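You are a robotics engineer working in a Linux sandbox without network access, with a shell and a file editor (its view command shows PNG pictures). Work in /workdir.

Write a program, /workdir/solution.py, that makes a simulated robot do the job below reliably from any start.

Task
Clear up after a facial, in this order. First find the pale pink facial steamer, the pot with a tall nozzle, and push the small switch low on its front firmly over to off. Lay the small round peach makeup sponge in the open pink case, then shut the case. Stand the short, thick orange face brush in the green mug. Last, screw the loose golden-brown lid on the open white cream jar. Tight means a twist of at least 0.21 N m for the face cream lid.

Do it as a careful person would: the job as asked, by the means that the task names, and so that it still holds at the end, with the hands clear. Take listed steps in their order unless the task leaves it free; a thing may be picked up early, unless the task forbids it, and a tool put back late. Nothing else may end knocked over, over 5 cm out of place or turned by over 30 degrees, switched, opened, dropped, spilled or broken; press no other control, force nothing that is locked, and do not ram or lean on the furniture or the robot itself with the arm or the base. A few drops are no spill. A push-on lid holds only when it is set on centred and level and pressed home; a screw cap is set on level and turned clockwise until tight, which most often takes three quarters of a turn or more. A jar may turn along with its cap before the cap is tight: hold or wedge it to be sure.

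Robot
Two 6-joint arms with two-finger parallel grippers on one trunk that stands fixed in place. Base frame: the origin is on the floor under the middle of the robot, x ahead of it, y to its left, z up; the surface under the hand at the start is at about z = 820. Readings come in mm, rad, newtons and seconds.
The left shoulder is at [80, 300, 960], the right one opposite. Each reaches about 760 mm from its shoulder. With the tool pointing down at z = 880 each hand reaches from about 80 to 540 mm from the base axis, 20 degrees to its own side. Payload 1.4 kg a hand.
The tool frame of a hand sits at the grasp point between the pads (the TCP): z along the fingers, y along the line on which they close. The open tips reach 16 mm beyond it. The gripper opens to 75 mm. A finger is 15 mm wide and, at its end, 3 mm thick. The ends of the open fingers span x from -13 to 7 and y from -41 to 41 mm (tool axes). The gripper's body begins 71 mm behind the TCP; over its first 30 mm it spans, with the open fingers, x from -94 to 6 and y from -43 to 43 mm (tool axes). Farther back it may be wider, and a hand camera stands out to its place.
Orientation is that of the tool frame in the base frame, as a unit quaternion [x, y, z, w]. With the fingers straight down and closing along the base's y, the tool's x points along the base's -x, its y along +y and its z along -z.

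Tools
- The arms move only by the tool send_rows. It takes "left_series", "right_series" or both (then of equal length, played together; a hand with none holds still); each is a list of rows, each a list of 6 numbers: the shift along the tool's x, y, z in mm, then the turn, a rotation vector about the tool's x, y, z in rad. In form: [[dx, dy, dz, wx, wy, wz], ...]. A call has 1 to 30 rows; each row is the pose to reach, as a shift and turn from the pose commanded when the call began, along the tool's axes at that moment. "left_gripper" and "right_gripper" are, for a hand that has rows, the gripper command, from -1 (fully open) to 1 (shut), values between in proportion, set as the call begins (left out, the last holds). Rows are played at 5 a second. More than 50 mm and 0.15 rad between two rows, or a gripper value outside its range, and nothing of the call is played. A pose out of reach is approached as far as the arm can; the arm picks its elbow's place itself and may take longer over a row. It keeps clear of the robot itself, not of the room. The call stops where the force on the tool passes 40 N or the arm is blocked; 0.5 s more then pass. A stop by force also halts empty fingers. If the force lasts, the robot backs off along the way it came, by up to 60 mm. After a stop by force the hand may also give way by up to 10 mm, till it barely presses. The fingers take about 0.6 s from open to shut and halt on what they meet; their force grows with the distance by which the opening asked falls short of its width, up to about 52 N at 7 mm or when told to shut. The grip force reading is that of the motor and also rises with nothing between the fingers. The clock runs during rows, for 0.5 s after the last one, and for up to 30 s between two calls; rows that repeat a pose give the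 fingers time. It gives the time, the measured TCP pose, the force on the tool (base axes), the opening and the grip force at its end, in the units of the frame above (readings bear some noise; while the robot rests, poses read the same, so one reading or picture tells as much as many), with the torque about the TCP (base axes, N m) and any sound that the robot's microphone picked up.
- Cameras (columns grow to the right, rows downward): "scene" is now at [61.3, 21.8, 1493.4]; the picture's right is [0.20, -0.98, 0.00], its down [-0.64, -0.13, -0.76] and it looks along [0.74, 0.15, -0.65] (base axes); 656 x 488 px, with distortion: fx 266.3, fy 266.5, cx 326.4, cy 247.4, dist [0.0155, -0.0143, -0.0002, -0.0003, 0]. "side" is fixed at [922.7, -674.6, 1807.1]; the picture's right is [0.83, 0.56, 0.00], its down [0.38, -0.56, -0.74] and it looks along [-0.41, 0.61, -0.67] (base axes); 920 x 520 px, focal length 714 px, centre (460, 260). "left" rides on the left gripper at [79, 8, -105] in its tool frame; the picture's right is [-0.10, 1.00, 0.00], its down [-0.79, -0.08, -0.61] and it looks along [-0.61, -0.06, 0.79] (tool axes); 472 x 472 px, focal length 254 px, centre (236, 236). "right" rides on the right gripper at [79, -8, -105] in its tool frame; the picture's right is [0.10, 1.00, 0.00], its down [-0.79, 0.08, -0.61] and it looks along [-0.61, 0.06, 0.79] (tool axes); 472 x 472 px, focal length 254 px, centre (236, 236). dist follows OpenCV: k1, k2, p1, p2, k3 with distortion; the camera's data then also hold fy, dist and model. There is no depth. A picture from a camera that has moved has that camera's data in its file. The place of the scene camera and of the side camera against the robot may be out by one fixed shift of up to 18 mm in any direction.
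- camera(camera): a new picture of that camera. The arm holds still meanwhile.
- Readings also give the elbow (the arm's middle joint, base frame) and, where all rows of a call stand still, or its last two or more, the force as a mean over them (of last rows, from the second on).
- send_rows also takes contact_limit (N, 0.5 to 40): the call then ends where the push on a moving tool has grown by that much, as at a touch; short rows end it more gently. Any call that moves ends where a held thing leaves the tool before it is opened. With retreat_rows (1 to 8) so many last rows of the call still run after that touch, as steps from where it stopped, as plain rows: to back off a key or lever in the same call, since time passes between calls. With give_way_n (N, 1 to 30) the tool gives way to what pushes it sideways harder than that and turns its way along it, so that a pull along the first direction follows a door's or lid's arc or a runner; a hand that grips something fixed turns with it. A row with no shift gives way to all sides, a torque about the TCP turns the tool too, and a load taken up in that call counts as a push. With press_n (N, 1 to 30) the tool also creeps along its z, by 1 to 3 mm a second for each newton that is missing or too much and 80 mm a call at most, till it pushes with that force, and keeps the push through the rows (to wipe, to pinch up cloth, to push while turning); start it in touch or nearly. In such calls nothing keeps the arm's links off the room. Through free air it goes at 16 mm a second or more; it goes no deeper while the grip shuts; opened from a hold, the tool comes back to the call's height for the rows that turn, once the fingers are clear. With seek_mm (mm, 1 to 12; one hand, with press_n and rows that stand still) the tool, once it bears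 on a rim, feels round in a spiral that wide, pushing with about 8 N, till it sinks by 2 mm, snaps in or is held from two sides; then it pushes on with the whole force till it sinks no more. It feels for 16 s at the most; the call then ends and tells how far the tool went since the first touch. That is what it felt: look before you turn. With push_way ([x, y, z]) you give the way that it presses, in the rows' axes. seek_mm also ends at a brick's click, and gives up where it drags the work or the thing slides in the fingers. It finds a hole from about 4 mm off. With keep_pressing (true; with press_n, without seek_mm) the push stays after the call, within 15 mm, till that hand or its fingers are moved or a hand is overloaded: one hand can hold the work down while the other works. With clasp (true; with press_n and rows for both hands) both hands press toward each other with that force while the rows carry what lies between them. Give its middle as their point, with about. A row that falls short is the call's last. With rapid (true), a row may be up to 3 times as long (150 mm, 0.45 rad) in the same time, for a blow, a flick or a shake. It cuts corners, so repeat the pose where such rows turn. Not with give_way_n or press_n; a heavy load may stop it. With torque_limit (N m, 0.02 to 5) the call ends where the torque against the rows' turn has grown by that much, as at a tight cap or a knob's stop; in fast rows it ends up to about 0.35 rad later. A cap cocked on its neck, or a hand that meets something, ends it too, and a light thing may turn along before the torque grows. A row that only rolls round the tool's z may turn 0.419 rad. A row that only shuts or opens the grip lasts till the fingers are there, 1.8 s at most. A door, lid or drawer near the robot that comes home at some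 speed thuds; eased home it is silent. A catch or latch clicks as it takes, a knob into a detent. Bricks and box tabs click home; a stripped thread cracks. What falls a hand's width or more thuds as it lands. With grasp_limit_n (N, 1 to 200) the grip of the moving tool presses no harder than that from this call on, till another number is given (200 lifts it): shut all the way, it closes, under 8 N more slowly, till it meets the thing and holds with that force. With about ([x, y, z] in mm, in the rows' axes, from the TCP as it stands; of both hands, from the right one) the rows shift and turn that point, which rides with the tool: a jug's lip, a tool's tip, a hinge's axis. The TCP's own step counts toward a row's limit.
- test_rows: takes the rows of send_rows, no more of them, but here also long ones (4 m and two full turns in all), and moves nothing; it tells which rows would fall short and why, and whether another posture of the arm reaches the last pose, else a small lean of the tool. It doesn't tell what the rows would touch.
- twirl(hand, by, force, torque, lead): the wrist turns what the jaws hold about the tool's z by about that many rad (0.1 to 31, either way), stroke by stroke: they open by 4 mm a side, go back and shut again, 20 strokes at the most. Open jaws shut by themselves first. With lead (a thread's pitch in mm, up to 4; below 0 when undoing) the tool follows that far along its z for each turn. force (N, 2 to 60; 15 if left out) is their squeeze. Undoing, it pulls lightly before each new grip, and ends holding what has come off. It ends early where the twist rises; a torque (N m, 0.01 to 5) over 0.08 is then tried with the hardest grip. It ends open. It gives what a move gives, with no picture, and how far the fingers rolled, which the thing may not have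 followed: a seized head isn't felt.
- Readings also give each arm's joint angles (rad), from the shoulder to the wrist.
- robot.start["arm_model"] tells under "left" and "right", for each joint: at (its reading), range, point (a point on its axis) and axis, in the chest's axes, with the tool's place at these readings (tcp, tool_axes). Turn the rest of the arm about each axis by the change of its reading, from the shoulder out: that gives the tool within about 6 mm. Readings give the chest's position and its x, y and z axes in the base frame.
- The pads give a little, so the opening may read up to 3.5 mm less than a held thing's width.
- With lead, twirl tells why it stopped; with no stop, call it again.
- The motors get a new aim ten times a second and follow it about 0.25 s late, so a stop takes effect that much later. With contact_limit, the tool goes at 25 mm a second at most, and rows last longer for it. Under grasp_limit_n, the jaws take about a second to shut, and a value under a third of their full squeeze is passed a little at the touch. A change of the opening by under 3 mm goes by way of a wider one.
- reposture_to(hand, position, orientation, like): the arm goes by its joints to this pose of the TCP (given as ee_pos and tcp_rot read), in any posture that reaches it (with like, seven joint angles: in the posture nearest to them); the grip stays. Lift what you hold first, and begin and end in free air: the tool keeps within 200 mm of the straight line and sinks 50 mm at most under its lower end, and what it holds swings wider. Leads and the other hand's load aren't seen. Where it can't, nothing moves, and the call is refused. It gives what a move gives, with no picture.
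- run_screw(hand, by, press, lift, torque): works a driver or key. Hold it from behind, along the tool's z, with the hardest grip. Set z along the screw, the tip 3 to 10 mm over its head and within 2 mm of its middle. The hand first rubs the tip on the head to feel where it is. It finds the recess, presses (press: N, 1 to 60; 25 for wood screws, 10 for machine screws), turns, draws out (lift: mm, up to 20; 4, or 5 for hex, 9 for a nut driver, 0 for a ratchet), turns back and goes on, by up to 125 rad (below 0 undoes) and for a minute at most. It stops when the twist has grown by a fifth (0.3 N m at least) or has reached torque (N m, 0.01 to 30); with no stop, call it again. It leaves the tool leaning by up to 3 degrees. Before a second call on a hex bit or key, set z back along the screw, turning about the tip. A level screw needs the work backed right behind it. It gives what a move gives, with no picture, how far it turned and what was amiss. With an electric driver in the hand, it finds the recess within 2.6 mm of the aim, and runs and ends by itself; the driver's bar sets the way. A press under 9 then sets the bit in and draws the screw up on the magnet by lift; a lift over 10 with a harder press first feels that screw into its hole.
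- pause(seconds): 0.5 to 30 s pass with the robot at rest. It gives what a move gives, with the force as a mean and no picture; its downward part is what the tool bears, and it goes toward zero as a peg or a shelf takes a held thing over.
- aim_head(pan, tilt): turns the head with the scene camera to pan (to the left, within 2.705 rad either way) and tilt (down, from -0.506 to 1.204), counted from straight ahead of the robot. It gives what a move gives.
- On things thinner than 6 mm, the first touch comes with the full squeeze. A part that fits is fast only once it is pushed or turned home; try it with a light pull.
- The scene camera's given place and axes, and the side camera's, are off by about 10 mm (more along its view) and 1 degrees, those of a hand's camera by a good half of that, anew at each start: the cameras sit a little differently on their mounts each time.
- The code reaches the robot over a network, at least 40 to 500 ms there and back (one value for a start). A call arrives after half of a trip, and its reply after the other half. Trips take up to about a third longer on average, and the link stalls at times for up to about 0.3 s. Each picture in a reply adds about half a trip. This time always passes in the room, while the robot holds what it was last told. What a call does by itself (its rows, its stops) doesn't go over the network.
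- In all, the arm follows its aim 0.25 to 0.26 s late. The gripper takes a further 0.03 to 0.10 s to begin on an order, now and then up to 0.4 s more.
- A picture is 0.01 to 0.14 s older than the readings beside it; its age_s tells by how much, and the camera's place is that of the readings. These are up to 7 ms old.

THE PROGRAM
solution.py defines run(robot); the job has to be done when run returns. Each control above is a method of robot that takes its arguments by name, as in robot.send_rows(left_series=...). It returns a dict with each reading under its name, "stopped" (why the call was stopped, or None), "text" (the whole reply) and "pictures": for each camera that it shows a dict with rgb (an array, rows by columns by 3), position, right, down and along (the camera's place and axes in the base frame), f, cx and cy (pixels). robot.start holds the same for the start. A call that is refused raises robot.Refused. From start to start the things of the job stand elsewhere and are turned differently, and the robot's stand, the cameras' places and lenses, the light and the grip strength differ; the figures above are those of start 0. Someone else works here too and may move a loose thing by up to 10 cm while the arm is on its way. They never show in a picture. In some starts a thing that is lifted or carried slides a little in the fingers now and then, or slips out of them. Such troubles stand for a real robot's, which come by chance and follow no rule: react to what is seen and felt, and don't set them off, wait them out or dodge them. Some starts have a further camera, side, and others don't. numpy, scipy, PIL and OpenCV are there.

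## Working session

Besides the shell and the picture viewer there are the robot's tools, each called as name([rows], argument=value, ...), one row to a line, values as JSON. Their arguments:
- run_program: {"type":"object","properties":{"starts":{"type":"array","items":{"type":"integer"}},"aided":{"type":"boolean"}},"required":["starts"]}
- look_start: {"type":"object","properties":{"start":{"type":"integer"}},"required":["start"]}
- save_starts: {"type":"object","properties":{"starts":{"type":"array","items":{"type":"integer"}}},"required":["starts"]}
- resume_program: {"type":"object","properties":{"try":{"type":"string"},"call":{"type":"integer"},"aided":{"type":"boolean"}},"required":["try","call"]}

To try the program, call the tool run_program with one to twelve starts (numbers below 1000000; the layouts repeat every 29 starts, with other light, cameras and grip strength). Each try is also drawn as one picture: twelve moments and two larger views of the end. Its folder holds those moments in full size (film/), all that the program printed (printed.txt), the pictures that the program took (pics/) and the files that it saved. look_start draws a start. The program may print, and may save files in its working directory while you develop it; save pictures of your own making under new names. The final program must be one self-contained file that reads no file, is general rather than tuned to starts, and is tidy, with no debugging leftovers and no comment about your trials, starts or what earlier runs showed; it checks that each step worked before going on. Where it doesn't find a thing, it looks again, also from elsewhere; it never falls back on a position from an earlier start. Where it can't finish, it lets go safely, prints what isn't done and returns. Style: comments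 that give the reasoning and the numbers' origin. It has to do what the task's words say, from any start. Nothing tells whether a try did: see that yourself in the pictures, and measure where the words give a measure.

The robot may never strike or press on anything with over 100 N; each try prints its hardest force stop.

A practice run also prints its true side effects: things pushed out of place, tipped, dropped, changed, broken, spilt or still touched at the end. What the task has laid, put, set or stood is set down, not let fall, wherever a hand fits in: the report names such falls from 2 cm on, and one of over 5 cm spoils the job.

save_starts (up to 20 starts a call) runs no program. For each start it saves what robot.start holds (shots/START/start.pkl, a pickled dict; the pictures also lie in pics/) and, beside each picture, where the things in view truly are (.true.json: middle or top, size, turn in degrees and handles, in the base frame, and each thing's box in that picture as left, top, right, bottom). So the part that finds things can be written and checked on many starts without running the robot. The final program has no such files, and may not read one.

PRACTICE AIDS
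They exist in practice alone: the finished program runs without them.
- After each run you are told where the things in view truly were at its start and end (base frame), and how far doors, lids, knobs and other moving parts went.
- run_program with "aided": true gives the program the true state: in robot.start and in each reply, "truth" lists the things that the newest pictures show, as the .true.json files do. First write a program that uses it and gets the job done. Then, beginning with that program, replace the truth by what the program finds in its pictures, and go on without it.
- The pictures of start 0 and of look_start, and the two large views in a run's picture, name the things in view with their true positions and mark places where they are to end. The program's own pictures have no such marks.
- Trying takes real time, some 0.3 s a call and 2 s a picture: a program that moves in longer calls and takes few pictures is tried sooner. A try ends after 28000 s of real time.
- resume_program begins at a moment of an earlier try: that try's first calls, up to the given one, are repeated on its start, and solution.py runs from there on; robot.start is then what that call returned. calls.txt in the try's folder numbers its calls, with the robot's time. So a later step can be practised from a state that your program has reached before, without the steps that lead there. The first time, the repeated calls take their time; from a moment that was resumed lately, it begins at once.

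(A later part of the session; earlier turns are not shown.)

```bash
cd /workdir; cat > dump2.py <<'E'
import json,pickle,sys,glob
import numpy as np
np.set_printoptions(suppress=True,linewidth=200)
for i in range(40):
    s=pickle.load(open(f'shots/{i}/start.pkl','rb'))
    T={}
    for f in glob.glob(f'shots/{i}/pics/*.true.json'):
        for t in json.load(open(f))['things']:
            k=t['name']+('_top' if 'top' in t else '')
            T.setdefault(k,t)
    print('==',i,list(s['pictures']),s['left_ee_pos'],s['right_ee_pos'],s['head pan, tilt'], s['chest position'])
    for k in ['steamer switch','makeup sponge','travel soap case','travel soap case lid','silicone face brush','tooth mug','mint mug_top','face cream jar','face cream lid']:
        t=T.get(k)
        if t is None: print('   ',k,'MISSING'); continue
        print('   ',k,{a:b for a,b in t.items() if a not in('name','box','corners','moves','tilt','handles')})
    print('    others',[(k,T[k].get('centre')) for k in T if k not in ['steamer switch','makeup sponge','travel soap case','travel soap case lid','silicone face brush','tooth mug','mint mug_top','face cream jar','face cream lid','travel soap case_top']])
E
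python3 dump2.py > all.txt; head -110 all.txt
```

```text
== 0 ['scene', 'right', 'left', 'side'] [397.5, 297.9, 885.1] [397.1, -302.8, 884.4] [0.199, 0.714] [-0.0, 0.0, 959.9]
    steamer switch {'centre': [726.0, 165.0, 836.0], 'axis': [0.0, 1.0, 0.0], 'pivot': [727.0, 165.0, 836.0], 'now': 9.0, 'shut_open': [-9.0, 9.0]}
    makeup sponge {'centre': [610.0, 30.0, 834.0], 'top_z': 848.0}
    travel soap case {'centre': [507.0, -102.0, 838.0], 'size': [100.0, 68.0, 36.0], 'yaw': -140.0, 'foot_top_z': [820.0, 856.0]}
    travel soap case lid {'centre': [533.0, -133.0, 892.0], 'axis': [0.77, 0.64, 0.0], 'pivot': [529.0, -128.0, 858.0], 'now': 100.0, 'shut_open': [0.0, 140.0]}
    silicone face brush {'centre': [509.0, 258.0, 879.0], 'size': [32.0, 32.0, 118.0], 'yaw': -180.0, 'foot_top_z': [820.0, 938.0]}
    tooth mug {'centre': [517.0, 550.0, 869.0], 'size': [111.0, 76.0, 98.0], 'yaw': 56.0, 'foot_top_z': [820.0, 918.0]}
    mint mug_top {'top': [508.0, 537.0, 824.0], 'size': [47.0, 47.0], 'yaw': 56.0}
    face cream jar {'centre': [417.0, 175.0, 843.0], 'size': [60.0, 60.0, 46.0], 'yaw': 44.0, 'foot_top_z': [820.0, 866.0]}
    face cream lid {'centre': [470.0, 90.0, 826.0], 'size': [61.0, 58.0, 13.0], 'yaw': -90.0, 'foot_top_z': [820.0, 833.0]}
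    others [('electric toothbrush', [419.0, -380.0, 840.0]), ('mouthwash bottle', [450.0, -450.0, 904.0]), ('mouthwash cap', [450.0, -450.0, 982.0]), ('nail polish cap', [650.0, -200.0, 858.0]), ('folded glasses', [650.0, 420.0, 841.0])]
== 1 ['scene', 'right', 'left', 'side'] [305.9, 300.5, 885.0] [398.1, -302.8, 884.3] [0.068, 0.838] [-0.1, 0.0, 959.9]
    steamer switch {'centre': [776.0, 115.0, 836.0], 'axis': [0.0, 1.0, 0.0], 'pivot': [777.0, 115.0, 836.0], 'now': 9.0, 'shut_open': [-9.0, 9.0]}
    makeup sponge {'centre': [660.0, -20.0, 834.0], 'top_z': 848.0}
    travel soap case {'centre': [669.0, -133.0, 838.0], 'size': [100.0, 68.0, 36.0], 'yaw': 63.0, 'foot_top_z': [820.0, 856.0]}
    travel soap case lid {'centre': [633.0, -114.0, 892.0], 'axis': [-0.46, -0.89, 0.0], 'pivot': [639.0, -117.0, 858.0], 'now': 100.0, 'shut_open': [0.0, 140.0]}
    silicone face brush {'centre': [629.0, 193.0, 879.0], 'size': [32.0, 32.0, 118.0], 'yaw': -152.0, 'foot_top_z': [820.0, 938.0]}
    tooth mug {'centre': [451.0, 370.0, 869.0], 'size': [111.0, 76.0, 98.0], 'yaw': -99.0, 'foot_top_z': [820.0, 918.0]}
    mint mug_top MISSING
    face cream jar {'centre': [473.0, 139.0, 843.0], 'size': [60.0, 60.0, 46.0], 'yaw': -84.0, 'foot_top_z': [820.0, 866.0]}
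    face cream lid {'centre': [520.0, 40.0, 826.0], 'size': [61.0, 58.0, 13.0], 'yaw': -90.0, 'foot_top_z': [820.0, 833.0]}
    others [('electric toothbrush', [469.0, -430.0, 840.0]), ('mouthwash bottle', [500.0, -500.0, 904.0]), ('nail polish cap', [700.0, -250.0, 858.0]), ('nail polish bottle', [700.0, -250.0, 837.0]), ('middle bench drawer', [610.0, -201.0, 669.0]), ('hand soap bottle', [570.0, -600.0, 886.0])]
== 2 ['scene', 'right', 'left', 'side'] [397.8, 300.4, 885.4] [399.3, -299.7, 884.7] [0.272, 0.96] [0.2, -0.0, 960.0]
    steamer switch {'centre': [726.0, 165.0, 836.0], 'axis': [0.0, 1.0, 0.0], 'pivot': [727.0, 165.0, 836.0], 'now': 9.0, 'shut_open': [-9.0, 9.0]}
    makeup sponge {'centre': [610.0, 30.0, 834.0], 'top_z': 848.0}
    travel soap case {'centre': [480.0, -116.0, 838.0], 'size': [100.0, 68.0, 36.0], 'yaw': 171.0, 'foot_top_z': [820.0, 856.0]}
    travel soap case lid {'centre': [474.0, -156.0, 892.0], 'axis': [0.99, -0.15, 0.0], 'pivot': [475.0, -150.0, 858.0], 'now': 100.0, 'shut_open': [0.0, 140.0]}
    silicone face brush {'centre': [602.0, 211.0, 879.0], 'size': [32.0, 32.0, 118.0], 'yaw': 157.0, 'foot_top_z': [820.0, 938.0]}
    tooth mug {'centre': [391.0, 467.0, 869.0], 'size': [111.0, 76.0, 98.0], 'yaw': -166.0, 'foot_top_z': [820.0, 918.0]}
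    mint mug_top {'top': [406.0, 471.0, 824.0], 'size': [47.0, 47.0], 'yaw': -166.0}
    face cream jar {'centre': [449.0, 242.0, 843.0], 'size': [60.0, 60.0, 46.0], 'yaw': 109.0, 'foot_top_z': [820.0, 866.0]}
    face cream lid {'centre': [470.0, 90.0, 826.0], 'size': [61.0, 58.0, 13.0], 'yaw': -90.0, 'foot_top_z': [820.0, 833.0]}
    others [('electric toothbrush', [419.0, -380.0, 840.0]), ('mouthwash bottle', [450.0, -450.0, 904.0]), ('mouthwash cap', [450.0, -450.0, 982.0]), ('nail polish cap', [650.0, -200.0, 858.0]), ('nail polish bottle', [650.0, -200.0, 837.0])]
== 3 ['scene', 'right', 'left', 'side'] [497.0, 301.6, 886.2] [305.1, -300.4, 884.7] [0.218, 1.004] [0.0, 0.1, 960.0]
    steamer switch {'centre': [676.0, 115.0, 836.0], 'axis': [0.0, 1.0, 0.0], 'pivot': [677.0, 115.0, 836.0], 'now': 9.0, 'shut_open': [-9.0, 9.0]}
    makeup sponge {'centre': [560.0, -20.0, 834.0], 'top_z': 848.0}
    travel soap case {'centre': [452.0, -202.0, 838.0], 'size': [100.0, 68.0, 36.0], 'yaw': -156.0, 'foot_top_z': [820.0, 856.0]}
    travel soap case lid {'centre': [469.0, -239.0, 892.0], 'axis': [0.91, 0.41, 0.0], 'pivot': [466.0, -233.0, 858.0], 'now': 100.0, 'shut_open': [0.0, 140.0]}
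    silicone face brush {'centre': [389.0, 261.0, 879.0], 'size': [32.0, 32.0, 118.0], 'yaw': -34.0, 'foot_top_z': [820.0, 938.0]}
    tooth mug {'centre': [470.0, 513.0, 869.0], 'size': [111.0, 76.0, 98.0], 'yaw': -159.0, 'foot_top_z': [820.0, 918.0]}
    mint mug_top {'top': [485.0, 519.0, 824.0], 'size': [47.0, 47.0], 'yaw': -159.0}
    face cream jar {'centre': [452.0, 174.0, 843.0], 'size': [60.0, 60.0, 46.0], 'yaw': 166.0, 'foot_top_z': [820.0, 866.0]}
    face cream lid {'centre': [420.0, 40.0, 826.0], 'size': [61.0, 58.0, 13.0], 'yaw': -90.0, 'foot_top_z': [820.0, 833.0]}
    others [('folded glasses', [600.0, 370.0, 841.0]), ('electric toothbrush', [369.0, -430.0, 840.0]), ('mouthwash bottle', [400.0, -500.0, 904.0]), ('left bench drawer', [510.0, 346.0, 669.0]), ('comb', [715.0, 260.0, 822.0]), ('jade bangle', [705.0, 390.0, 825.0])]
== 4 ['scene', 'right', 'left', 'side'] [397.6, 297.1, 884.5] [396.4, -299.7, 884.3] [0.113, 0.948] [0.2, -0.0, 960.1]
    steamer switch {'centre': [676.0, 165.0, 836.0], 'axis': [0.0, 1.0, 0.0], 'pivot': [677.0, 165.0, 836.0], 'now': 9.0, 'shut_open': [-9.0, 9.0]}
    makeup sponge {'centre': [560.0, 30.0, 834.0], 'top_z': 848.0}
    travel soap case {'centre': [423.0, -95.0, 838.0], 'size': [100.0, 68.0, 36.0], 'yaw': -151.0, 'foot_top_z': [820.0, 856.0]}
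    travel soap case lid {'centre': [443.0, -131.0, 892.0], 'axis': [0.88, 0.48, 0.0], 'pivot': [439.0, -125.0, 858.0], 'now': 100.0, 'shut_open': [0.0, 140.0]}
    silicone face brush {'centre': [536.0, 180.0, 879.0], 'size': [32.0, 32.0, 118.0], 'yaw': 2.0, 'foot_top_z': [820.0, 938.0]}
    tooth mug {'centre': [415.0, 415.0, 869.0], 'size': [111.0, 76.0, 98.0], 'yaw': -31.0, 'foot_top_z': [820.0, 918.0]}
    mint mug_top {'top': [402.0, 423.0, 824.0], 'size': [47.0, 47.0], 'yaw': -31.0}
    face cream jar {'centre': [465.0, 173.0, 843.0], 'size': [60.0, 60.0, 46.0], 'yaw': -83.0, 'foot_top_z': [820.0, 866.0]}
    face cream lid {'centre': [420.0, 90.0, 826.0], 'size': [61.0, 58.0, 13.0], 'yaw': -90.0, 'foot_top_z': [820.0, 833.0]}
    others [('electric toothbrush', [369.0, -380.0, 840.0]), ('mouthwash bottle', [400.0, -450.0, 904.0]), ('mouthwash cap', [400.0, -450.0, 982.0]), ('nail polish cap', [600.0, -200.0, 858.0]), ('nail polish bottle', [600.0, -200.0, 837.0])]
== 5 ['scene', 'right', 'left', 'side'] [397.4, 302.6, 887.1] [397.4, -299.8, 885.8] [0.265, 0.949] [0.0, -0.1, 960.0]
    steamer switch {'centre': [726.0, 215.0, 836.0], 'axis': [0.0, 1.0, 0.0], 'pivot': [727.0, 215.0, 836.0], 'now': 9.0, 'shut_open': [-9.0, 9.0]}
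    makeup sponge {'centre': [610.0, 80.0, 834.0], 'top_z': 848.0}
    travel soap case {'centre': [485.0, 55.0, 838.0], 'size': [100.0, 68.0, 36.0], 'yaw': -171.0, 'foot_top_z': [820.0, 856.0]}
    travel soap case lid {'centre': [491.0, 15.0, 892.0], 'axis': [0.99, 0.15, 0.0], 'pivot': [490.0, 21.0, 858.0], 'now': 100.0, 'shut_open': [0.0, 140.0]}
    silicone face brush {'centre': [507.0, 212.0, 879.0], 'size': [32.0, 32.0, 118.0], 'yaw': 76.0, 'foot_top_z': [820.0, 938.0]}
    tooth mug MISSING
    mint mug_top MISSING
    face cream jar {'centre': [413.0, 370.0, 843.0], 'size': [60.0, 60.0, 46.0], 'yaw': 164.0, 'foot_top_z': [820.0, 866.0]}
    face cream lid {'centre': [470.0, 140.0, 826.0], 'size': [61.0, 58.0, 13.0], 'yaw': -90.0, 'foot_top_z': [820.0, 833.0]}
    others [('electric toothbrush', [419.0, -330.0, 840.0]), ('mouthwash bottle', [450.0, -400.0, 904.0]), ('mouthwash cap', [450.0, -400.0, 982.0]), ('hand soap bottle', [520.0, -500.0, 886.0]), ('hand soap pump', [509.0, -500.0, 975.0]), ('nail polish cap', [650.0, -150.0, 858.0]), ('nail polish bottle', [650.0, -150.0, 837.0])]
== 6 ['scene', 'right', 'left', 'side'] [397.5, 302.7, 887.6] [394.5, -299.5, 886.1] [0.506, 0.892] [-0.2, -0.0, 960.0]
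    steamer switch {'centre': [726.0, 215.0, 836.0], 'axis': [0.0, 1.0, 0.0], 'pivot': [727.0, 215.0, 836.0], 'now': 9.0, 'shut_open': [-9.0, 9.0]}
    makeup sponge {'centre': [610.0, 80.0, 834.0], 'top_z': 848.0}
    travel soap case {'centre': [421.0, -46.0, 838.0], 'size': [100.0, 68.0, 36.0], 'yaw': -163.0, 'foot_top_z': [820.0, 856.0]}
    travel soap case lid {'centre': [433.0, -85.0, 892.0], 'axis': [0.96, 0.3, 0.0], 'pivot': [431.0, -78.0, 858.0], 'now': 100.0, 'shut_open': [0.0, 140.0]}
    silicone face brush {'centre': [514.0, 367.0, 879.0], 'size': [32.0, 32.0, 118.0], 'yaw': -118.0, 'foot_top_z': [820.0, 938.0]}
    tooth mug {'centre': [370.0, 526.0, 869.0], 'size': [111.0, 76.0, 98.0], 'yaw': 108.0, 'foot_top_z': [820.0, 918.0]}
    mint mug_top MISSING
    face cream jar {'centre': [560.0, 178.0, 843.0], 'size': [60.0, 60.0, 46.0], 'yaw': 179.0, 'foot_top_z': [820.0, 866.0]}
    face cream lid {'centre': [470.0, 140.0, 826.0], 'size': [61.0, 58.0, 13.0], 'yaw': -90.0, 'foot_top_z': [820.0, 833.0]}
    others [('electric toothbrush', [419.0, -330.0, 840.0]), ('mouthwash bottle', [450.0, -400.0, 904.0]), ('mouthwash cap', [450.0, -400.0, 982.0]), ('hand soap bottle', [520.0, -500.0, 886.0]), ('nail polish cap', [650.0, -150.0, 858.0]), ('folded glasses', [650.0, 470.0, 841.0])]
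== 7 ['scene', 'right', 'left', 'side'] [308.3, 302.2, 886.0] [398.4, -300.7, 885.0] [0.34, 0.796] [-0.1, 0.2, 960.1]
    steamer switch {'centre': [726.0, 165.0, 836.0], 'axis': [0.0, 1.0, 0.0], 'pivot': [727.0, 165.0, 836.0], 'now': 9.0, 'shut_open': [-9.0, 9.0]}
    makeup sponge {'centre': [610.0, 30.0, 834.0], 'top_z': 848.0}
    travel soap case {'centre': [474.0, -99.0, 838.0], 'size': [100.0, 68.0, 36.0], 'yaw': -147.0, 'foot_top_z': [820.0, 856.0]}
    travel soap case lid {'centre': [496.0, -133.0, 892.0], 'axis': [0.84, 0.55, 0.0], 'pivot': [493.0, -127.0, 858.0], 'now': 100.0, 'shut_open': [0.0, 140.0]}
    silicone face brush {'centre': [455.0, 345.0, 879.0], 'size': [32.0, 32.0, 118.0], 'yaw': -66.0, 'foot_top_z': [820.0, 938.0]}
    tooth mug {'centre': [428.0, 472.0, 869.0], 'size': [111.0, 76.0, 98.0], 'yaw': -172.0, 'foot_top_z': [820.0, 918.0]}
    mint mug_top MISSING
    face cream jar {'centre': [493.0, 219.0, 843.0], 'size': [60.0, 60.0, 46.0], 'yaw': -172.0, 'foot_top_z': [820.0, 866.0]}
    face cream lid {'centre': [470.0, 90.0, 826.0], 'size': [61.0, 58.0, 13.0], 'yaw': -90.0, 'foot_top_z': [820.0, 833.0]}
    others [('electric toothbrush', [419.0, -380.0, 840.0]), ('mouthwash bottle', [450.0, -450.0, 904.0]), ('nail polish cap', [650.0, -200.0, 858.0]), ('nail polish bottle', [650.0, -200.0, 837.0]), ('hand soap bottle', [520.0, -550.0, 886.0]), ('hand soap pump', [509.0, -550.0, 975.0])]
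== 8 ['scene', 'right', 'left', 'side'] [398.2, 302.0, 887.9] [396.0, -302.6, 885.0] [0.508, 1.025] [-0.0, -0.1, 960.0]
    steamer switch {'centre': [776.0, 215.0, 836.0], 'axis': [0.0, 1.0, 0.0], 'pivot': [777.0, 215.0, 836.0], 'now': 9.0, 'shut_open': [-9.0, 9.0]}
    makeup sponge {'centre': [660.0, 80.0, 834.0], 'top_z': 848.0}
    travel soap case {'centre': [430.0, -5.0, 838.0], 'size': [100.0, 68.0, 36.0], 'yaw': -155.0, 'foot_top_z': [820.0, 856.0]}
    travel soap case lid {'centre': [447.0, -42.0, 892.0], 'axis': [0.9, 0.43, 0.0], 'pivot': [445.0, -36.0, 858.0], 'now': 100.0, 'shut_open': [0.0, 140.0]}
    silicone face brush {'centre': [552.0, 237.0, 879.0], 'size': [32.0, 32.0, 118.0], 'yaw': -144.0, 'foot_top_z': [820.0, 938.0]}
    tooth mug {'centre': [558.0, 486.0, 869.0], 'size': [111.0, 76.0, 98.0], 'yaw': -165.0, 'foot_top_z': [820.0, 918.0]}
    mint mug_top {'top': [573.0, 490.0, 824.0], 'size': [47.0, 47.0], 'yaw': -165.0}
    face cream jar {'centre': [440.0, 338.0, 843.0], 'size': [60.0, 60.0, 46.0], 'yaw': 1.0, 'foot_top_z': [820.0, 866.0]}
    face cream lid {'centre': [520.0, 140.0, 826.0], 'size': [61.0, 58.0, 13.0], 'yaw': -90.0, 'foot_top_z': [820.0, 833.0]}
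    others [('mouthwash bottle', [500.0, -400.0, 904.0]), ('electric toothbrush', [469.0, -330.0, 840.0]), ('mouthwash cap', [500.0, -400.0, 982.0]), ('hand soap bottle', [570.0, -500.0, 886.0]), ('toothbrush', [500.0, -601.0, 827.0])]
== 9 ['scene', 'right', 'left', 'side'] [397.8, 299.1, 885.0] [396.3, -302.6, 884.7] [0.302, 1.073] [0.1, -0.1, 960.0]
    steamer switch {'centre': [726.0, 165.0, 836.0], 'axis': [0.0, 1.0, 0.0], 'pivot': [727.0, 165.0, 836.0], 'now': 9.0, 'shut_open': [-9.0, 9.0]}
    makeup sponge {'centre': [610.0, 30.0, 834.0], 'top_z': 848.0}
    travel soap case {'centre': [373.0, -110.0, 838.0], 'size': [100.0, 68.0, 36.0], 'yaw': -97.0, 'foot_top_z': [820.0, 856.0]}
    travel soap case lid {'centre': [413.0, -115.0, 892.0], 'axis': [0.12, 0.99, 0.0], 'pivot': [407.0, -114.0, 858.0], 'now': 100.0, 'shut_open': [0.0, 140.0]}
    silicone face brush {'centre': [542.0, 327.0, 879.0], 'size': [32.0, 32.0, 118.0], 'yaw': -180.0, 'foot_top_z': [820.0, 938.0]}
    tooth mug {'centre': [440.0, 540.0, 869.0], 'size': [111.0, 76.0, 98.0], 'yaw': -144.0, 'foot_top_z': [820.0, 918.0]}
    mint mug_top {'top': [453.0, 549.0, 824.0], 'size': [47.0, 47.0], 'yaw': -144.0}
    face cream jar {'centre': [465.0, 213.0, 843.0], 'size': [60.0, 60.0, 46.0], 'yaw': 151.0, 'foot_top_z': [820.0, 866.0]}
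    face cream lid {'centre': [470.0, 90.0, 826.0], 'size': [61.0, 58.0, 13.0], 'yaw': -90.0, 'foot_top_z': [820.0, 833.0]}
    others [('electric toothbrush', [419.0, -380.0, 840.0]), ('mouthwash bottle', [450.0, -450.0, 904.0]), ('mouthwash cap', [450.0, -450.0, 982.0]), ('nail polish cap', [650.0, -200.0, 858.0]), ('folded glasses', [650.0, 420.0, 841.0])]
```

```bash
cd /workdir; mkdir -p v; python3 -c "
import cv2,numpy as np
for g in range(3):
    ims=[cv2.imread(f'shots/{i}/pics/000_scene.png')[130:460,60:620] for i in range(g*12,g*12+12)]
    for k,im in enumerate(ims): cv2.putText(im,str(g*12+k),(5,25),0,0.9,(0,0,255),2)
    cv2.imwrite(f'v/m{g}.png',np.vstack([np.hstack(ims[r*3:r*3+3]) for r in range(4)]))
"
```

```text
(no output)
```

View /workdir/v/m0.png

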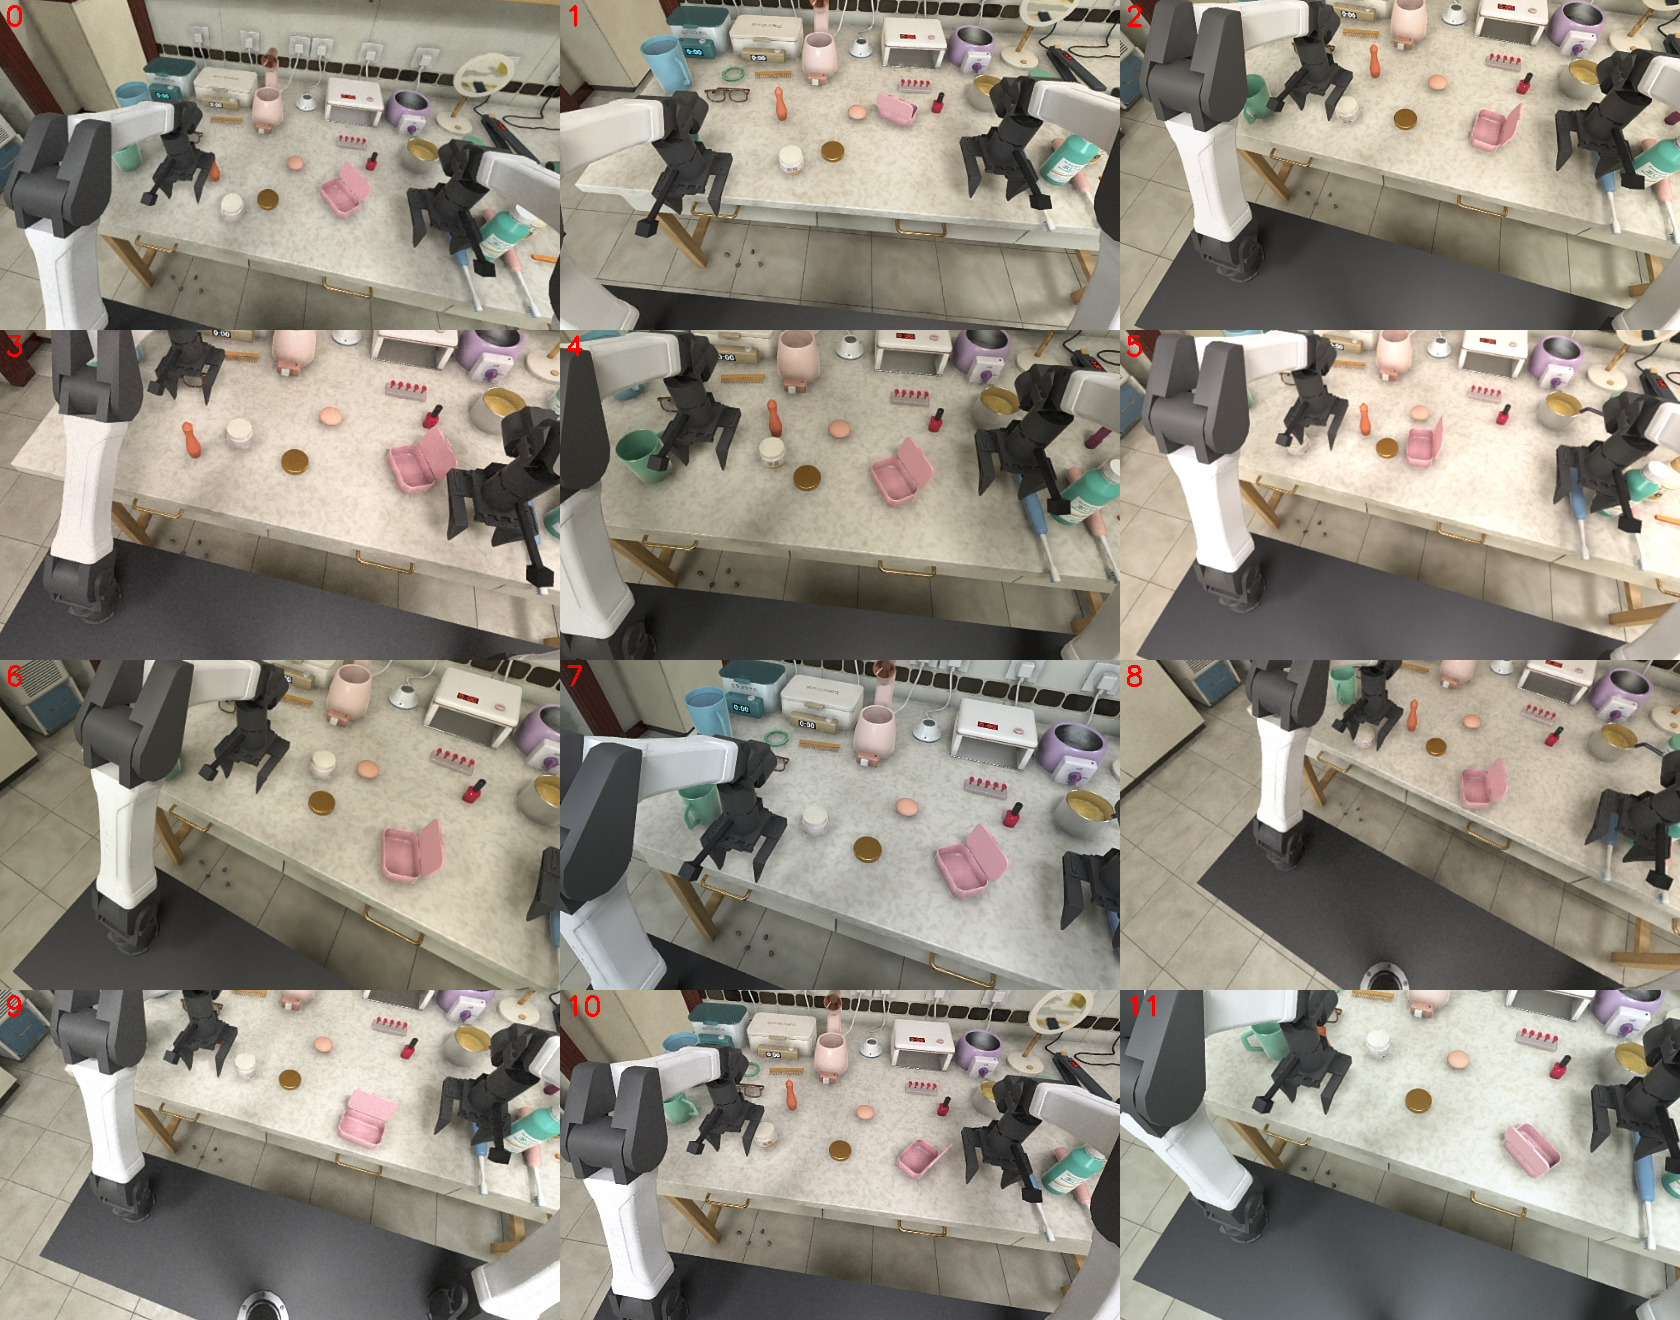

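```bash
cd /workdir; cat > tr.py <<'E'
import json,pickle,sys,glob
import numpy as np
def truth(i):
    T={}
    for f in glob.glob(f'shots/{i}/pics/*.true.json'):
        for t in json.load(open(f))['things']:
            k=t['name']+('_top' if 'top' in t else '')
            T.setdefault(k,t)
    return T
if __name__=='__main__':
  for i in range(40):
    s=pickle.load(open(f'shots/{i}/start.pkl','rb'))
    T=truth(i)
    def g(k,yaw=False):
        t=T.get(k)
        if not t: return '   --   '
        c=t['centre']; return f"({c[0]:.0f},{c[1]:.0f}"+(f",{t['yaw']:.0f})" if yaw else ')')
    print(i,len(s['pictures']),'L',np.round(s['left_ee_pos']).astype(int),'R',np.round(s['right_ee_pos']).astype(int),'sw',g('steamer switch'),'sp',g('makeup sponge'),'case',g('travel soap case',1),T['travel soap case lid']['now'],'br',g('silicone face brush'),T.get('silicone face brush',{}).get('tilt'),'mug',g('tooth mug',1),'jar',g('face cream jar'),'lid',g('face cream lid'))
E
python3 tr.py
```

```text
0 4 L [398 298 885] R [ 397 -303  884] sw (726,165) sp (610,30) case (507,-102,-140) 100.0 br (509,258) 0 mug (517,550,56) jar (417,175) lid (470,90)
1 4 L [306 300 885] R [ 398 -303  884] sw (776,115) sp (660,-20) case (669,-133,63) 100.0 br (629,193) 0 mug (451,370,-99) jar (473,139) lid (520,40)
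2 4 L [398 300 885] R [ 399 -300  885] sw (726,165) sp (610,30) case (480,-116,171) 100.0 br (602,211) 0 mug (391,467,-166) jar (449,242) lid (470,90)
3 4 L [497 302 886] R [ 305 -300  885] sw (676,115) sp (560,-20) case (452,-202,-156) 100.0 br (389,261) 0 mug (470,513,-159) jar (452,174) lid (420,40)
4 4 L [398 297 884] R [ 396 -300  884] sw (676,165) sp (560,30) case (423,-95,-151) 100.0 br (536,180) 0 mug (415,415,-31) jar (465,173) lid (420,90)
5 4 L [397 303 887] R [ 397 -300  886] sw (726,215) sp (610,80) case (485,55,-171) 100.0 br (507,212) 0 mug    --    jar (413,370) lid (470,140)
6 4 L [398 303 888] R [ 394 -300  886] sw (726,215) sp (610,80) case (421,-46,-163) 100.0 br (514,367) 0 mug (370,526,108) jar (560,178) lid (470,140)
7 4 L [308 302 886] R [ 398 -301  885] sw (726,165) sp (610,30) case (474,-99,-147) 100.0 br (455,345) 0 mug (428,472,-172) jar (493,219) lid (470,90)
8 4 L [398 302 888] R [ 396 -303  885] sw (776,215) sp (660,80) case (430,-5,-155) 100.0 br (552,237) 0 mug (558,486,-165) jar (440,338) lid (520,140)
9 4 L [398 299 885] R [ 396 -303  885] sw (726,165) sp (610,30) case (373,-110,-97) 100.0 br (542,327) 0 mug (440,540,-144) jar (465,213) lid (470,90)
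10 4 L [399 304 886] R [ 398 -301  885] sw (726,115) sp (610,-20) case (464,-162,140) 100.0 br (606,203) 0 mug (525,510,-98) jar (480,249) lid    --   
11 4 L [306 298 885] R [ 399 -300  885] sw (676,165) sp (560,30) case (371,-161,51) 100.0 br (468,337) 0 mug (443,472,131) jar (533,227) lid (420,90)
12 4 L [398 303 886] R [ 397 -300  884] sw (726,165) sp (610,30) case (531,-162,-169) 100.0 br (423,325) 0 mug (486,442,-18) jar (357,193) lid (470,90)
13 4 L [394 303 891] R [ 398 -301  885] sw (726,165) sp (610,30) case    --    100.0 br (604,242) 0 mug (482,498,31) jar (457,295) lid (470,90)
14 4 L [306 299 884] R [ 396 -300  884] sw (676,165) sp (560,30) case (406,-160,-37) 100.0 br (473,354) 0 mug (387,467,-172) jar (561,149) lid (420,90)
15 4 L [398 300 886] R [ 398 -297  886] sw (726,215) sp (610,80) case (445,-91,-79) 100.0 br (429,401) 0 mug (450,570,94) jar (613,222) lid (470,140)
16 4 L [400 301 885] R [ 394 -301  885] sw (726,165) sp (610,30) case (544,-143,-39) 100.0 br (526,281) 0 mug (526,456,-61) jar (402,223) lid (470,90)
17 4 L [397 300 886] R [ 398 -298  885] sw (726,165) sp (610,30) case (427,-85,-81) 100.0 br (421,385) 0 mug (444,546,43) jar (564,126) lid (470,90)
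18 4 L [397 299 885] R [ 398 -303  885] sw (726,165) sp (610,30) case (516,-146,-121) 100.0 br (545,227) 0 mug (438,459,-5) jar (489,348) lid (470,90)
19 4 L [397 302 886] R [ 399 -300  885] sw (726,165) sp (610,30) case (538,-119,-131) 100.0 br (477,322) 0 mug (434,490,-150) jar (382,226) lid (470,90)
20 4 L [398 302 884] R [ 397 -299  884] sw (726,165) sp (610,30) case (436,-146,149) 100.0 br (473,306) 0 mug (474,444,-14) jar (599,156) lid (470,90)
21 4 L [398 303 886] R [ 393 -300  884] sw (726,165) sp (610,30) case    --    100.0 br (553,193) 0 mug    --    jar (426,186) lid (470,90)
22 4 L [400 298 886] R [ 398 -303  884] sw (726,165) sp (610,30) case    --    100.0 br (475,311) 0 mug (419,480,16) jar (421,180) lid (470,90)
23 4 L [398 303 886] R [ 398 -300  885] sw (726,165) sp (610,30) case    --    100.0 br (557,180) 0 mug (483,521,27) jar (560,99) lid (470,90)
24 4 L [306 302 884] R [ 305 -298  884] sw (726,265) sp (610,130) case (372,31,20) 100.0 br (551,468) 0 mug (418,552,-27) jar (412,364) lid (470,190)
25 4 L [397 300 885] R [ 400 -297  886] sw (726,215) sp (610,80) case (404,43,167) 100.0 br (655,309) 0 mug (518,471,115) jar (556,322) lid (470,140)
26 4 L [398 302 886] R [ 398 -303  884] sw (676,165) sp (560,30) case    --    100.0 br (460,318) 0 mug (388,510,159) jar (371,230) lid (420,90)
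27 4 L [398 300 886] R [ 398 -303  886] sw (726,215) sp (610,80) case    --    100.0 br (498,463) 0 mug (471,560,-159) jar (351,251) lid (470,140)
28 4 L [309 300 885] R [ 398 -303  884] sw (776,165) sp (660,30) case (610,-125,28) 100.0 br (447,343) 0 mug (546,518,99) jar (525,229) lid (520,90)
29 4 L [397 299 885] R [ 397 -300  885] sw (726,165) sp (610,30) case (507,-102,-140) 100.0 br (509,258) 0 mug (517,550,56) jar (417,175) lid (470,90)
30 4 L [306 300 885] R [ 398 -299  884] sw (776,115) sp (660,-20) case (669,-133,63) 100.0 br (629,193) 0 mug (451,370,-99) jar (473,139) lid (520,40)
31 4 L [398 303 886] R [ 399 -300  885] sw (726,165) sp (610,30) case (480,-116,171) 100.0 br (602,211) 0 mug (391,467,-166) jar (449,242) lid (470,90)
32 4 L [497 302 886] R [ 305 -300  885] sw (676,115) sp (560,-20) case (452,-202,-156) 100.0 br (389,261) 0 mug (470,513,-159) jar (452,174) lid (420,40)
33 4 L [398 299 885] R [ 397 -303  884] sw (676,165) sp (560,30) case (423,-95,-151) 100.0 br (536,180) 0 mug (415,415,-31) jar (465,173) lid (420,90)
34 4 L [398 303 887] R [ 398 -301  886] sw (726,215) sp (610,80) case (485,55,-171) 100.0 br (507,212) 0 mug    --    jar (413,370) lid (470,140)
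35 4 L [396 303 887] R [ 394 -300  886] sw (726,215) sp (610,80) case (421,-46,-163) 100.0 br (514,367) 0 mug (370,526,108) jar (560,178) lid (470,140)
36 4 L [308 300 885] R [ 398 -302  885] sw (726,165) sp (610,30) case (474,-99,-147) 100.0 br (455,345) 0 mug (428,472,-172) jar (493,219) lid (470,90)
37 4 L [398 303 888] R [ 395 -303  885] sw (776,215) sp (660,80) case (430,-5,-155) 100.0 br (552,237) 0 mug (558,486,-165) jar (440,338) lid (520,140)
38 4 L [398 300 885] R [ 397 -297  884] sw (726,165) sp (610,30) case (373,-110,-97) 100.0 br (542,327) 0 mug (440,540,-144) jar (465,213) lid (470,90)
39 4 L [398 299 886] R [ 398 -301  884] sw (726,115) sp (610,-20) case (464,-162,140) 100.0 br (606,203) 0 mug (525,510,-98) jar (480,249) lid    --   
```

```bash
cd /workdir; python3 -c "
import cv2,numpy as np
a=cv2.imread('shots/0/pics/000_side.png')
cv2.imwrite('v/a.png',cv2.resize(a[130:450,390:800],None,fx=4,fy=4,interpolation=cv2.INTER_CUBIC))
a=cv2.imread('shots/7/pics/000_scene.png')
cv2.imwrite('v/b.png',cv2.resize(a[120:380,160:560],None,fx=4,fy=4,interpolation=cv2.INTER_CUBIC))
"
```

```text
(no output)
```

View /workdir/v/a.png

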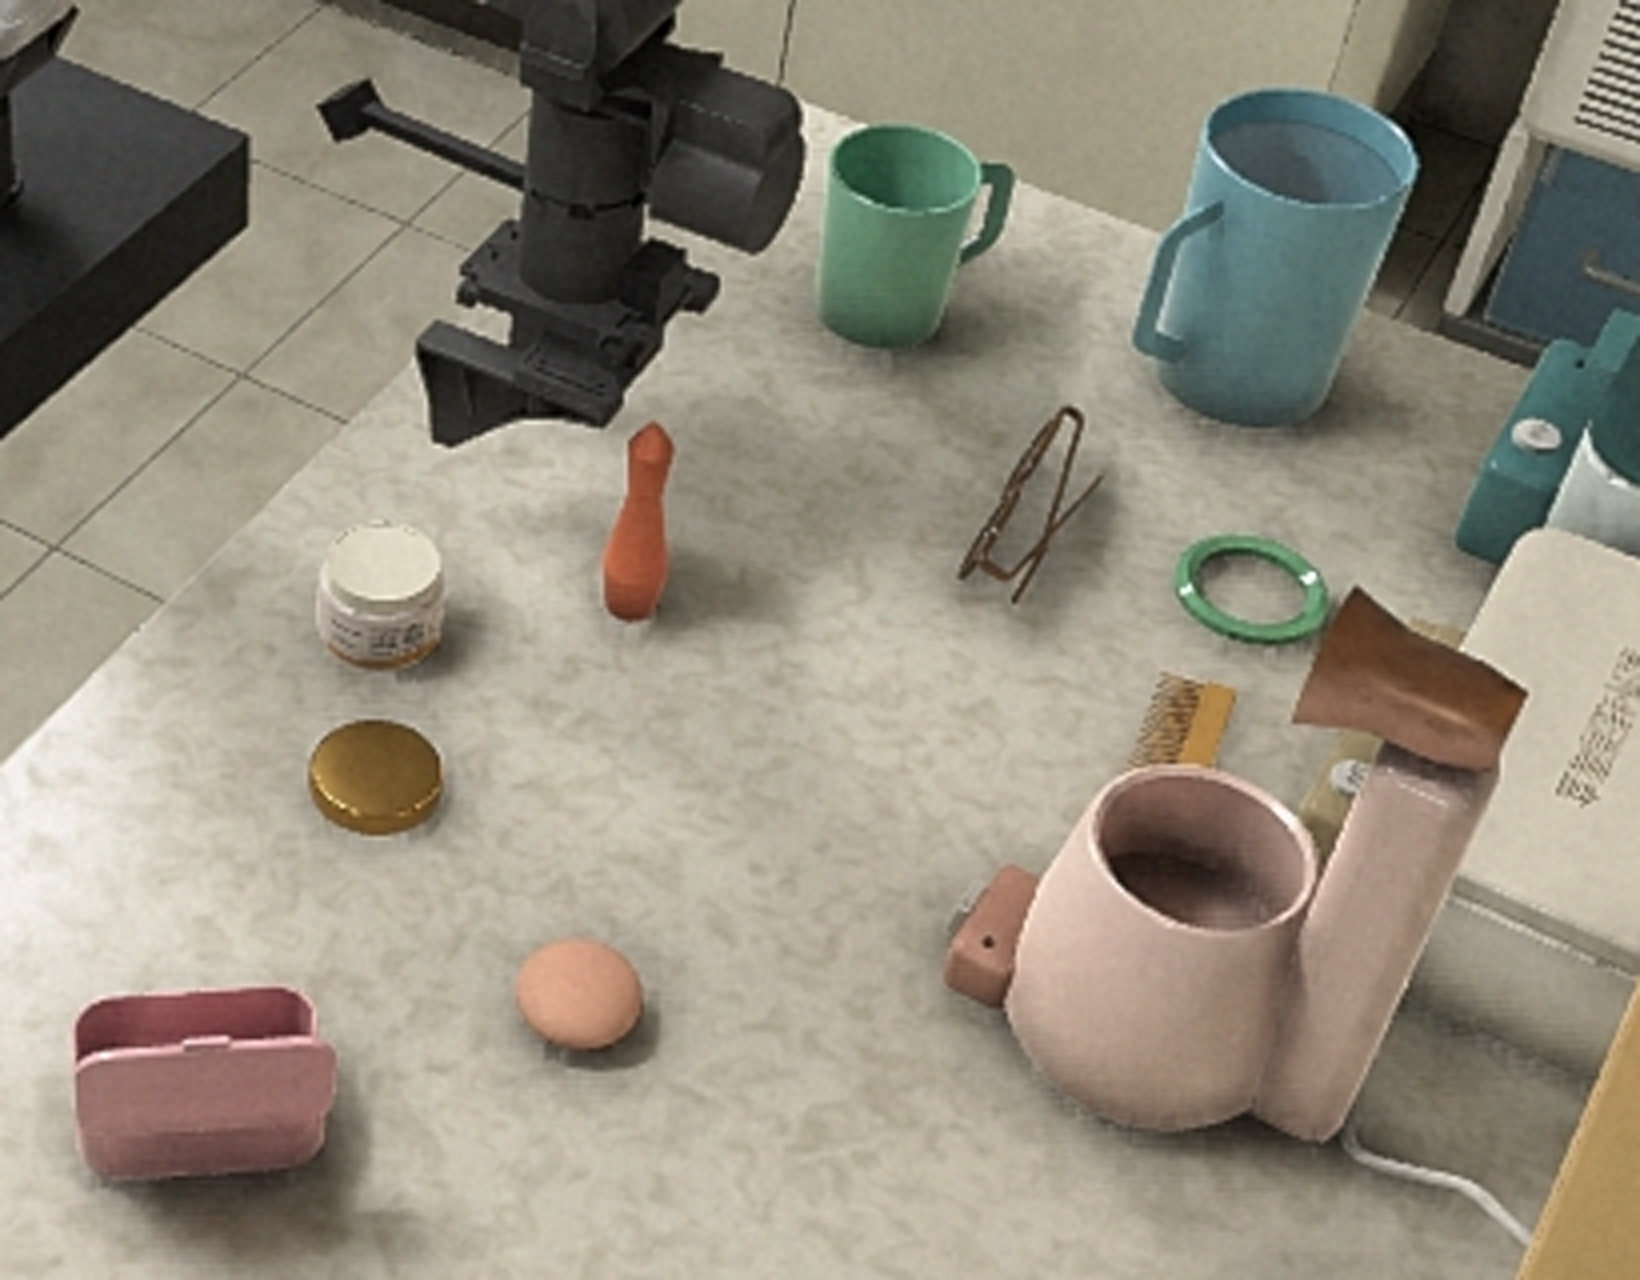

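View /workdir/v/b.png

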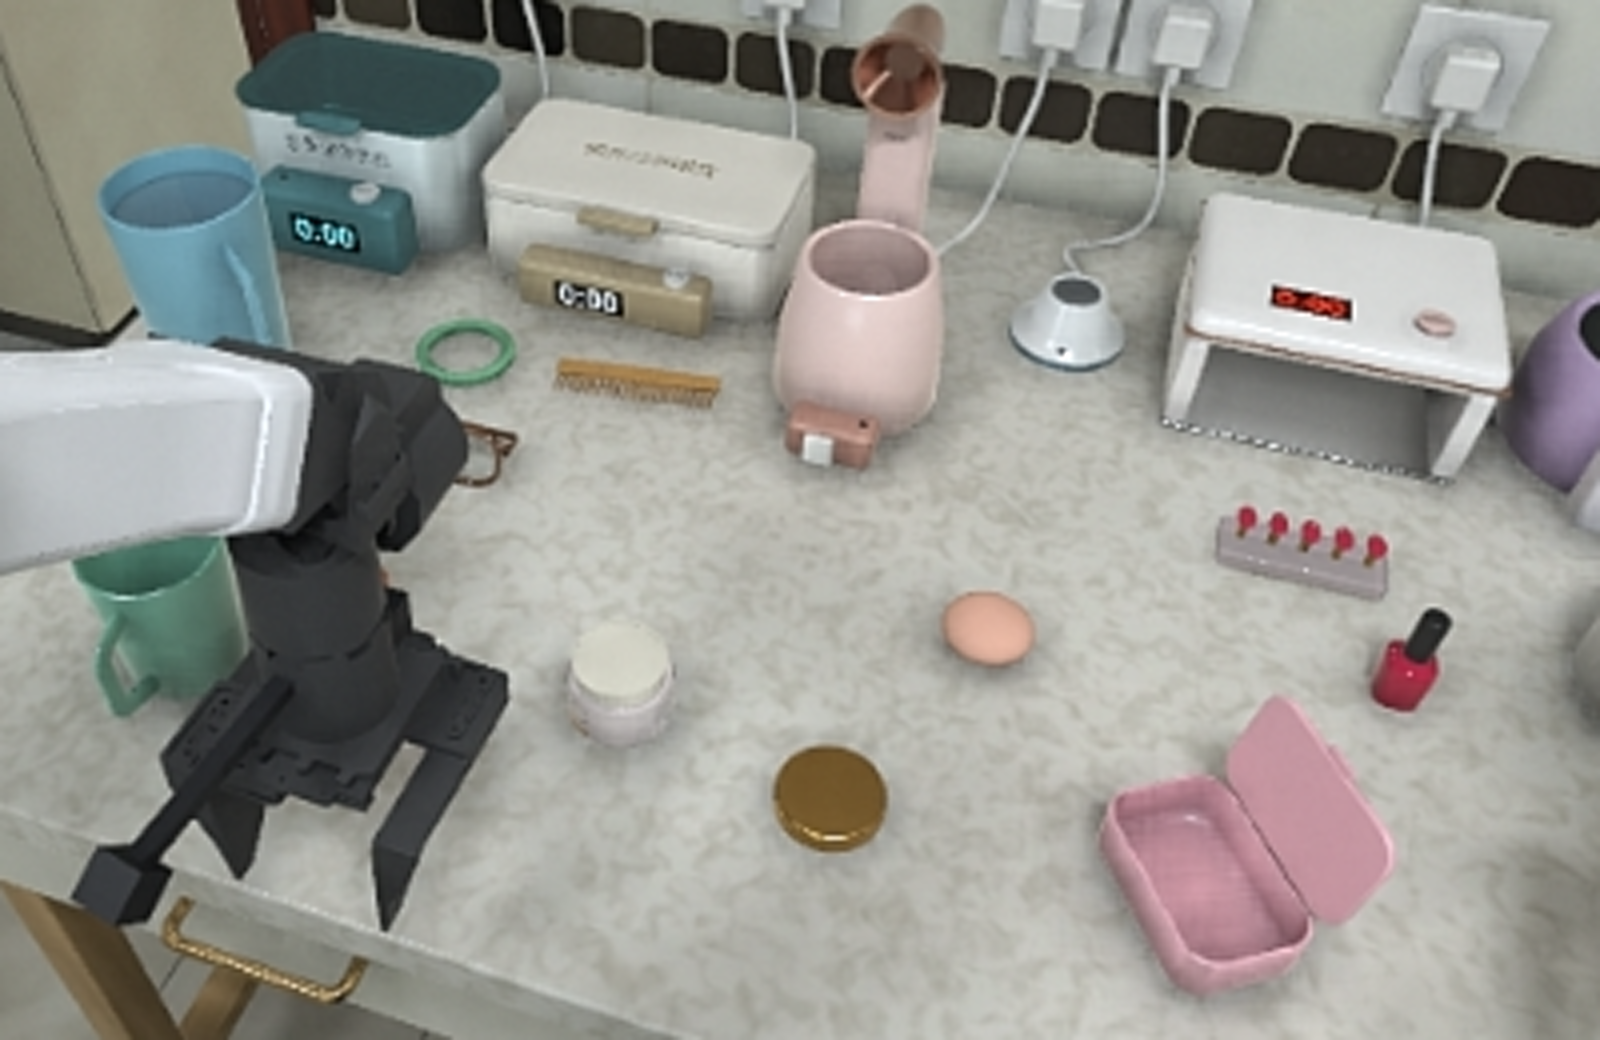

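```bash
cd /workdir; mkdir -p dev; cat > dev/kin.py <<'E'
import math
import numpy as np
import cv2
from scipy.spatial.transform import Rotation

UP = np.array([0.0, 0.0, 1.0])

def unit(v):
    v = np.asarray(v, float)
    return v / np.linalg.norm(v, axis=-1, keepdims=True)

def rot(vec):
    return Rotation.from_rotvec(np.asarray(vec, float)).as_matrix()

def rotvec(R):
    return Rotation.from_matrix(R).as_rotvec()

def heading(a):
    return np.array([math.cos(a), math.sin(a), 0.0])

DOWN = np.diag([-1.0, 1.0, -1.0])

def tool_rot(azimuth, lean=0.0, roll=0.0):
    """Fingers down, leaned toward azimuth, then rolled about their own length (left-handed about tool z = ccw from above)."""
    return rot([0, 0, azimuth]) @ rot([0, -lean, 0]) @ rot([0, 0, roll]) @ DOWN

class Chain:
    def __init__(self, model, chest):
        keep = [0, 1, 3, 4, 5, 6]
        self.at = np.array(model["at"])[keep]
        self.range = np.array(model["range"])[keep]
        self.point = np.array(model["point"])[keep] + chest
        self.axis = unit(np.array(model["axis"])[keep])
        self.tcp = np.array(model["tcp"]) + chest
        self.axes = Rotation.from_matrix(np.array(model["tool_axes"]).T).as_matrix()
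        p, a = self.point, self.axis
        self.foot = p[0].copy(); self.foot[2] = p[1][2]
        self.offset = np.linalg.norm((p[1] - p[0])[:2])
        self.upper = np.linalg.norm(p[2] - p[1])
        self.fore = np.linalg.norm(p[3] - p[2])
        wrist = p[5] + a[5] * ((p[4] - p[5]) @ a[5])
        self.knuckle = np.linalg.norm(wrist - p[3])
        self.wrist_in_tool = self.axes.T @ (wrist - self.tcp)
        self.sign = np.array([a[0][2], 1, 1, 1, np.sign(a[4][0]), np.sign(a[5][2])])
        self.zero = np.zeros(6)
        self.zero = self.at - self.ik(self.tcp, self.axes)[0]

    def fk(self, q, frames=False):
        R, t = np.eye(3), np.zeros(3)
        pts = []; axs=[]
        for p, a, d in zip(self.point, self.axis, np.asarray(q) - self.at):
            pts.append(R @ p + t); axs.append(R@a)
            Rj = rot(a * d)
            t = t + R @ (p - Rj @ p)
            R = R @ Rj
        if frames:
            return R @ self.tcp + t, R @ self.axes, np.array(pts), np.array(axs)
        return R @ self.tcp + t, R @ self.axes

    def ik(self, p, R):
        """Closed form, for any number of poses. Returns joints, spare reach (mm), spare joint travel (rad)."""
        p, R = np.asarray(p, float), np.asarray(R, float)
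        w = p + R @ self.wrist_in_tool - self.foot
        az = np.arctan2(w[..., 1], w[..., 0])
        out = np.stack([np.cos(az), np.sin(az), 0 * az], -1)
        side = np.stack([-np.sin(az), np.cos(az), 0 * az], -1)
        z, x = R[..., 2], R[..., 0]
        zr, zs, zu = (z * out).sum(-1), (z * side).sum(-1), z[..., 2]
        pitch = np.arctan2(zr, -zu)
        r = np.hypot(w[..., 0], w[..., 1]) - self.offset - self.knuckle * np.sin(pitch)
        h = w[..., 2] + self.knuckle * np.cos(pitch)
        d = np.hypot(r, h)
        bend = np.arccos(np.clip((d * d - self.upper ** 2 - self.fore ** 2) / (2 * self.upper * self.fore), -1, 1))
        rise = np.arctan2(h, r) + np.arctan2(self.fore * np.sin(bend), self.upper + self.fore * np.cos(bend))
        a5 = out * np.cos(pitch)[..., None] + UP * np.sin(pitch)[..., None]
        roll = np.arctan2(-(x * np.cross(-z, a5)).sum(-1), -(x * a5).sum(-1))
        q = np.stack([az, -rise, bend, rise - bend - pitch, np.arcsin(np.clip(zs, -1, 1)), roll], -1) * self.sign + self.zero
        travel = np.minimum(q - self.range[:, 0], self.range[:, 1] - q).min(-1)
        return q, self.upper + self.fore - d, travel
E
cat > dev/t1.py <<'E'
import pickle,sys; sys.path.insert(0,'dev')
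from kin import *
np.set_printoptions(suppress=True,precision=3,linewidth=200)
s=pickle.load(open('shots/3/start.pkl','rb'))
for h in ['left','right']:
    c=Chain(s['arm_model'][h],np.array(s['chest position']))
    print(c.offset,c.upper,c.fore,c.knuckle,c.wrist_in_tool,c.zero,c.sign)
    for k in range(5):
        q=c.at+np.random.uniform(-.5,.5,6)
        p,R=c.fk(q); print(q,c.ik(p,R)[0]-q)
E
python3 dev/t1.py
```

```text
20.000249998437518 263.98979146929156 252.25148166066344 73.97516735273943 [ -43.921    0.017 -166.254] [0.    1.571 0.239 1.331 1.571 0.   ] [-1.  1.  1.  1.  1.  1.]
[-0.374  0.708  0.582  1.092  2.003 -0.06 ] [ 0. -0.  0. -0. -0.  0.]
[-0.146  0.764  0.744  1.301  1.615  0.256] [-0. -0.  0. -0. -0.  0.]
[-0.183  0.833  0.923  1.715  1.231 -0.146] [ 0.  0. -0.  0.  0. -0.]
[0.196 0.811 0.458 1.136 2.029 0.172] [ 0.    -0.     0.001 -0.    -0.     0.   ]
[ 0.31   0.757  0.738  1.276  1.558 -0.189] [-0. -0.  0. -0. -0.  0.]
20.000249998437518 264.00763246542704 252.32742617480164 73.97390865427126 [ -44.023   -0.032 -166.265] [0.    1.571 0.24  1.331 1.571 0.   ] [ 1.  1.  1.  1. -1. -1.]
[0.398 0.412 2.454 1.125 1.351 0.114] [-0. -0. -0.  0.  0.  0.]
[-0.383 -0.302  1.899  1.347  1.764  0.279] [-0. -0. -0.  0. -0. -0.]
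[ 0.086  0.109  2.446  0.458  2.001 -0.245] [-0.  0.  0. -0. -0. -0.]
[ 0.161  0.303  1.956  1.166  1.791 -0.503] [ 0. -0. -0.  0.  0. -0.]
[-0.391  0.034  2.16   1.157  1.134 -0.156] [-0. -0. -0.  0.  0.  0.]
```

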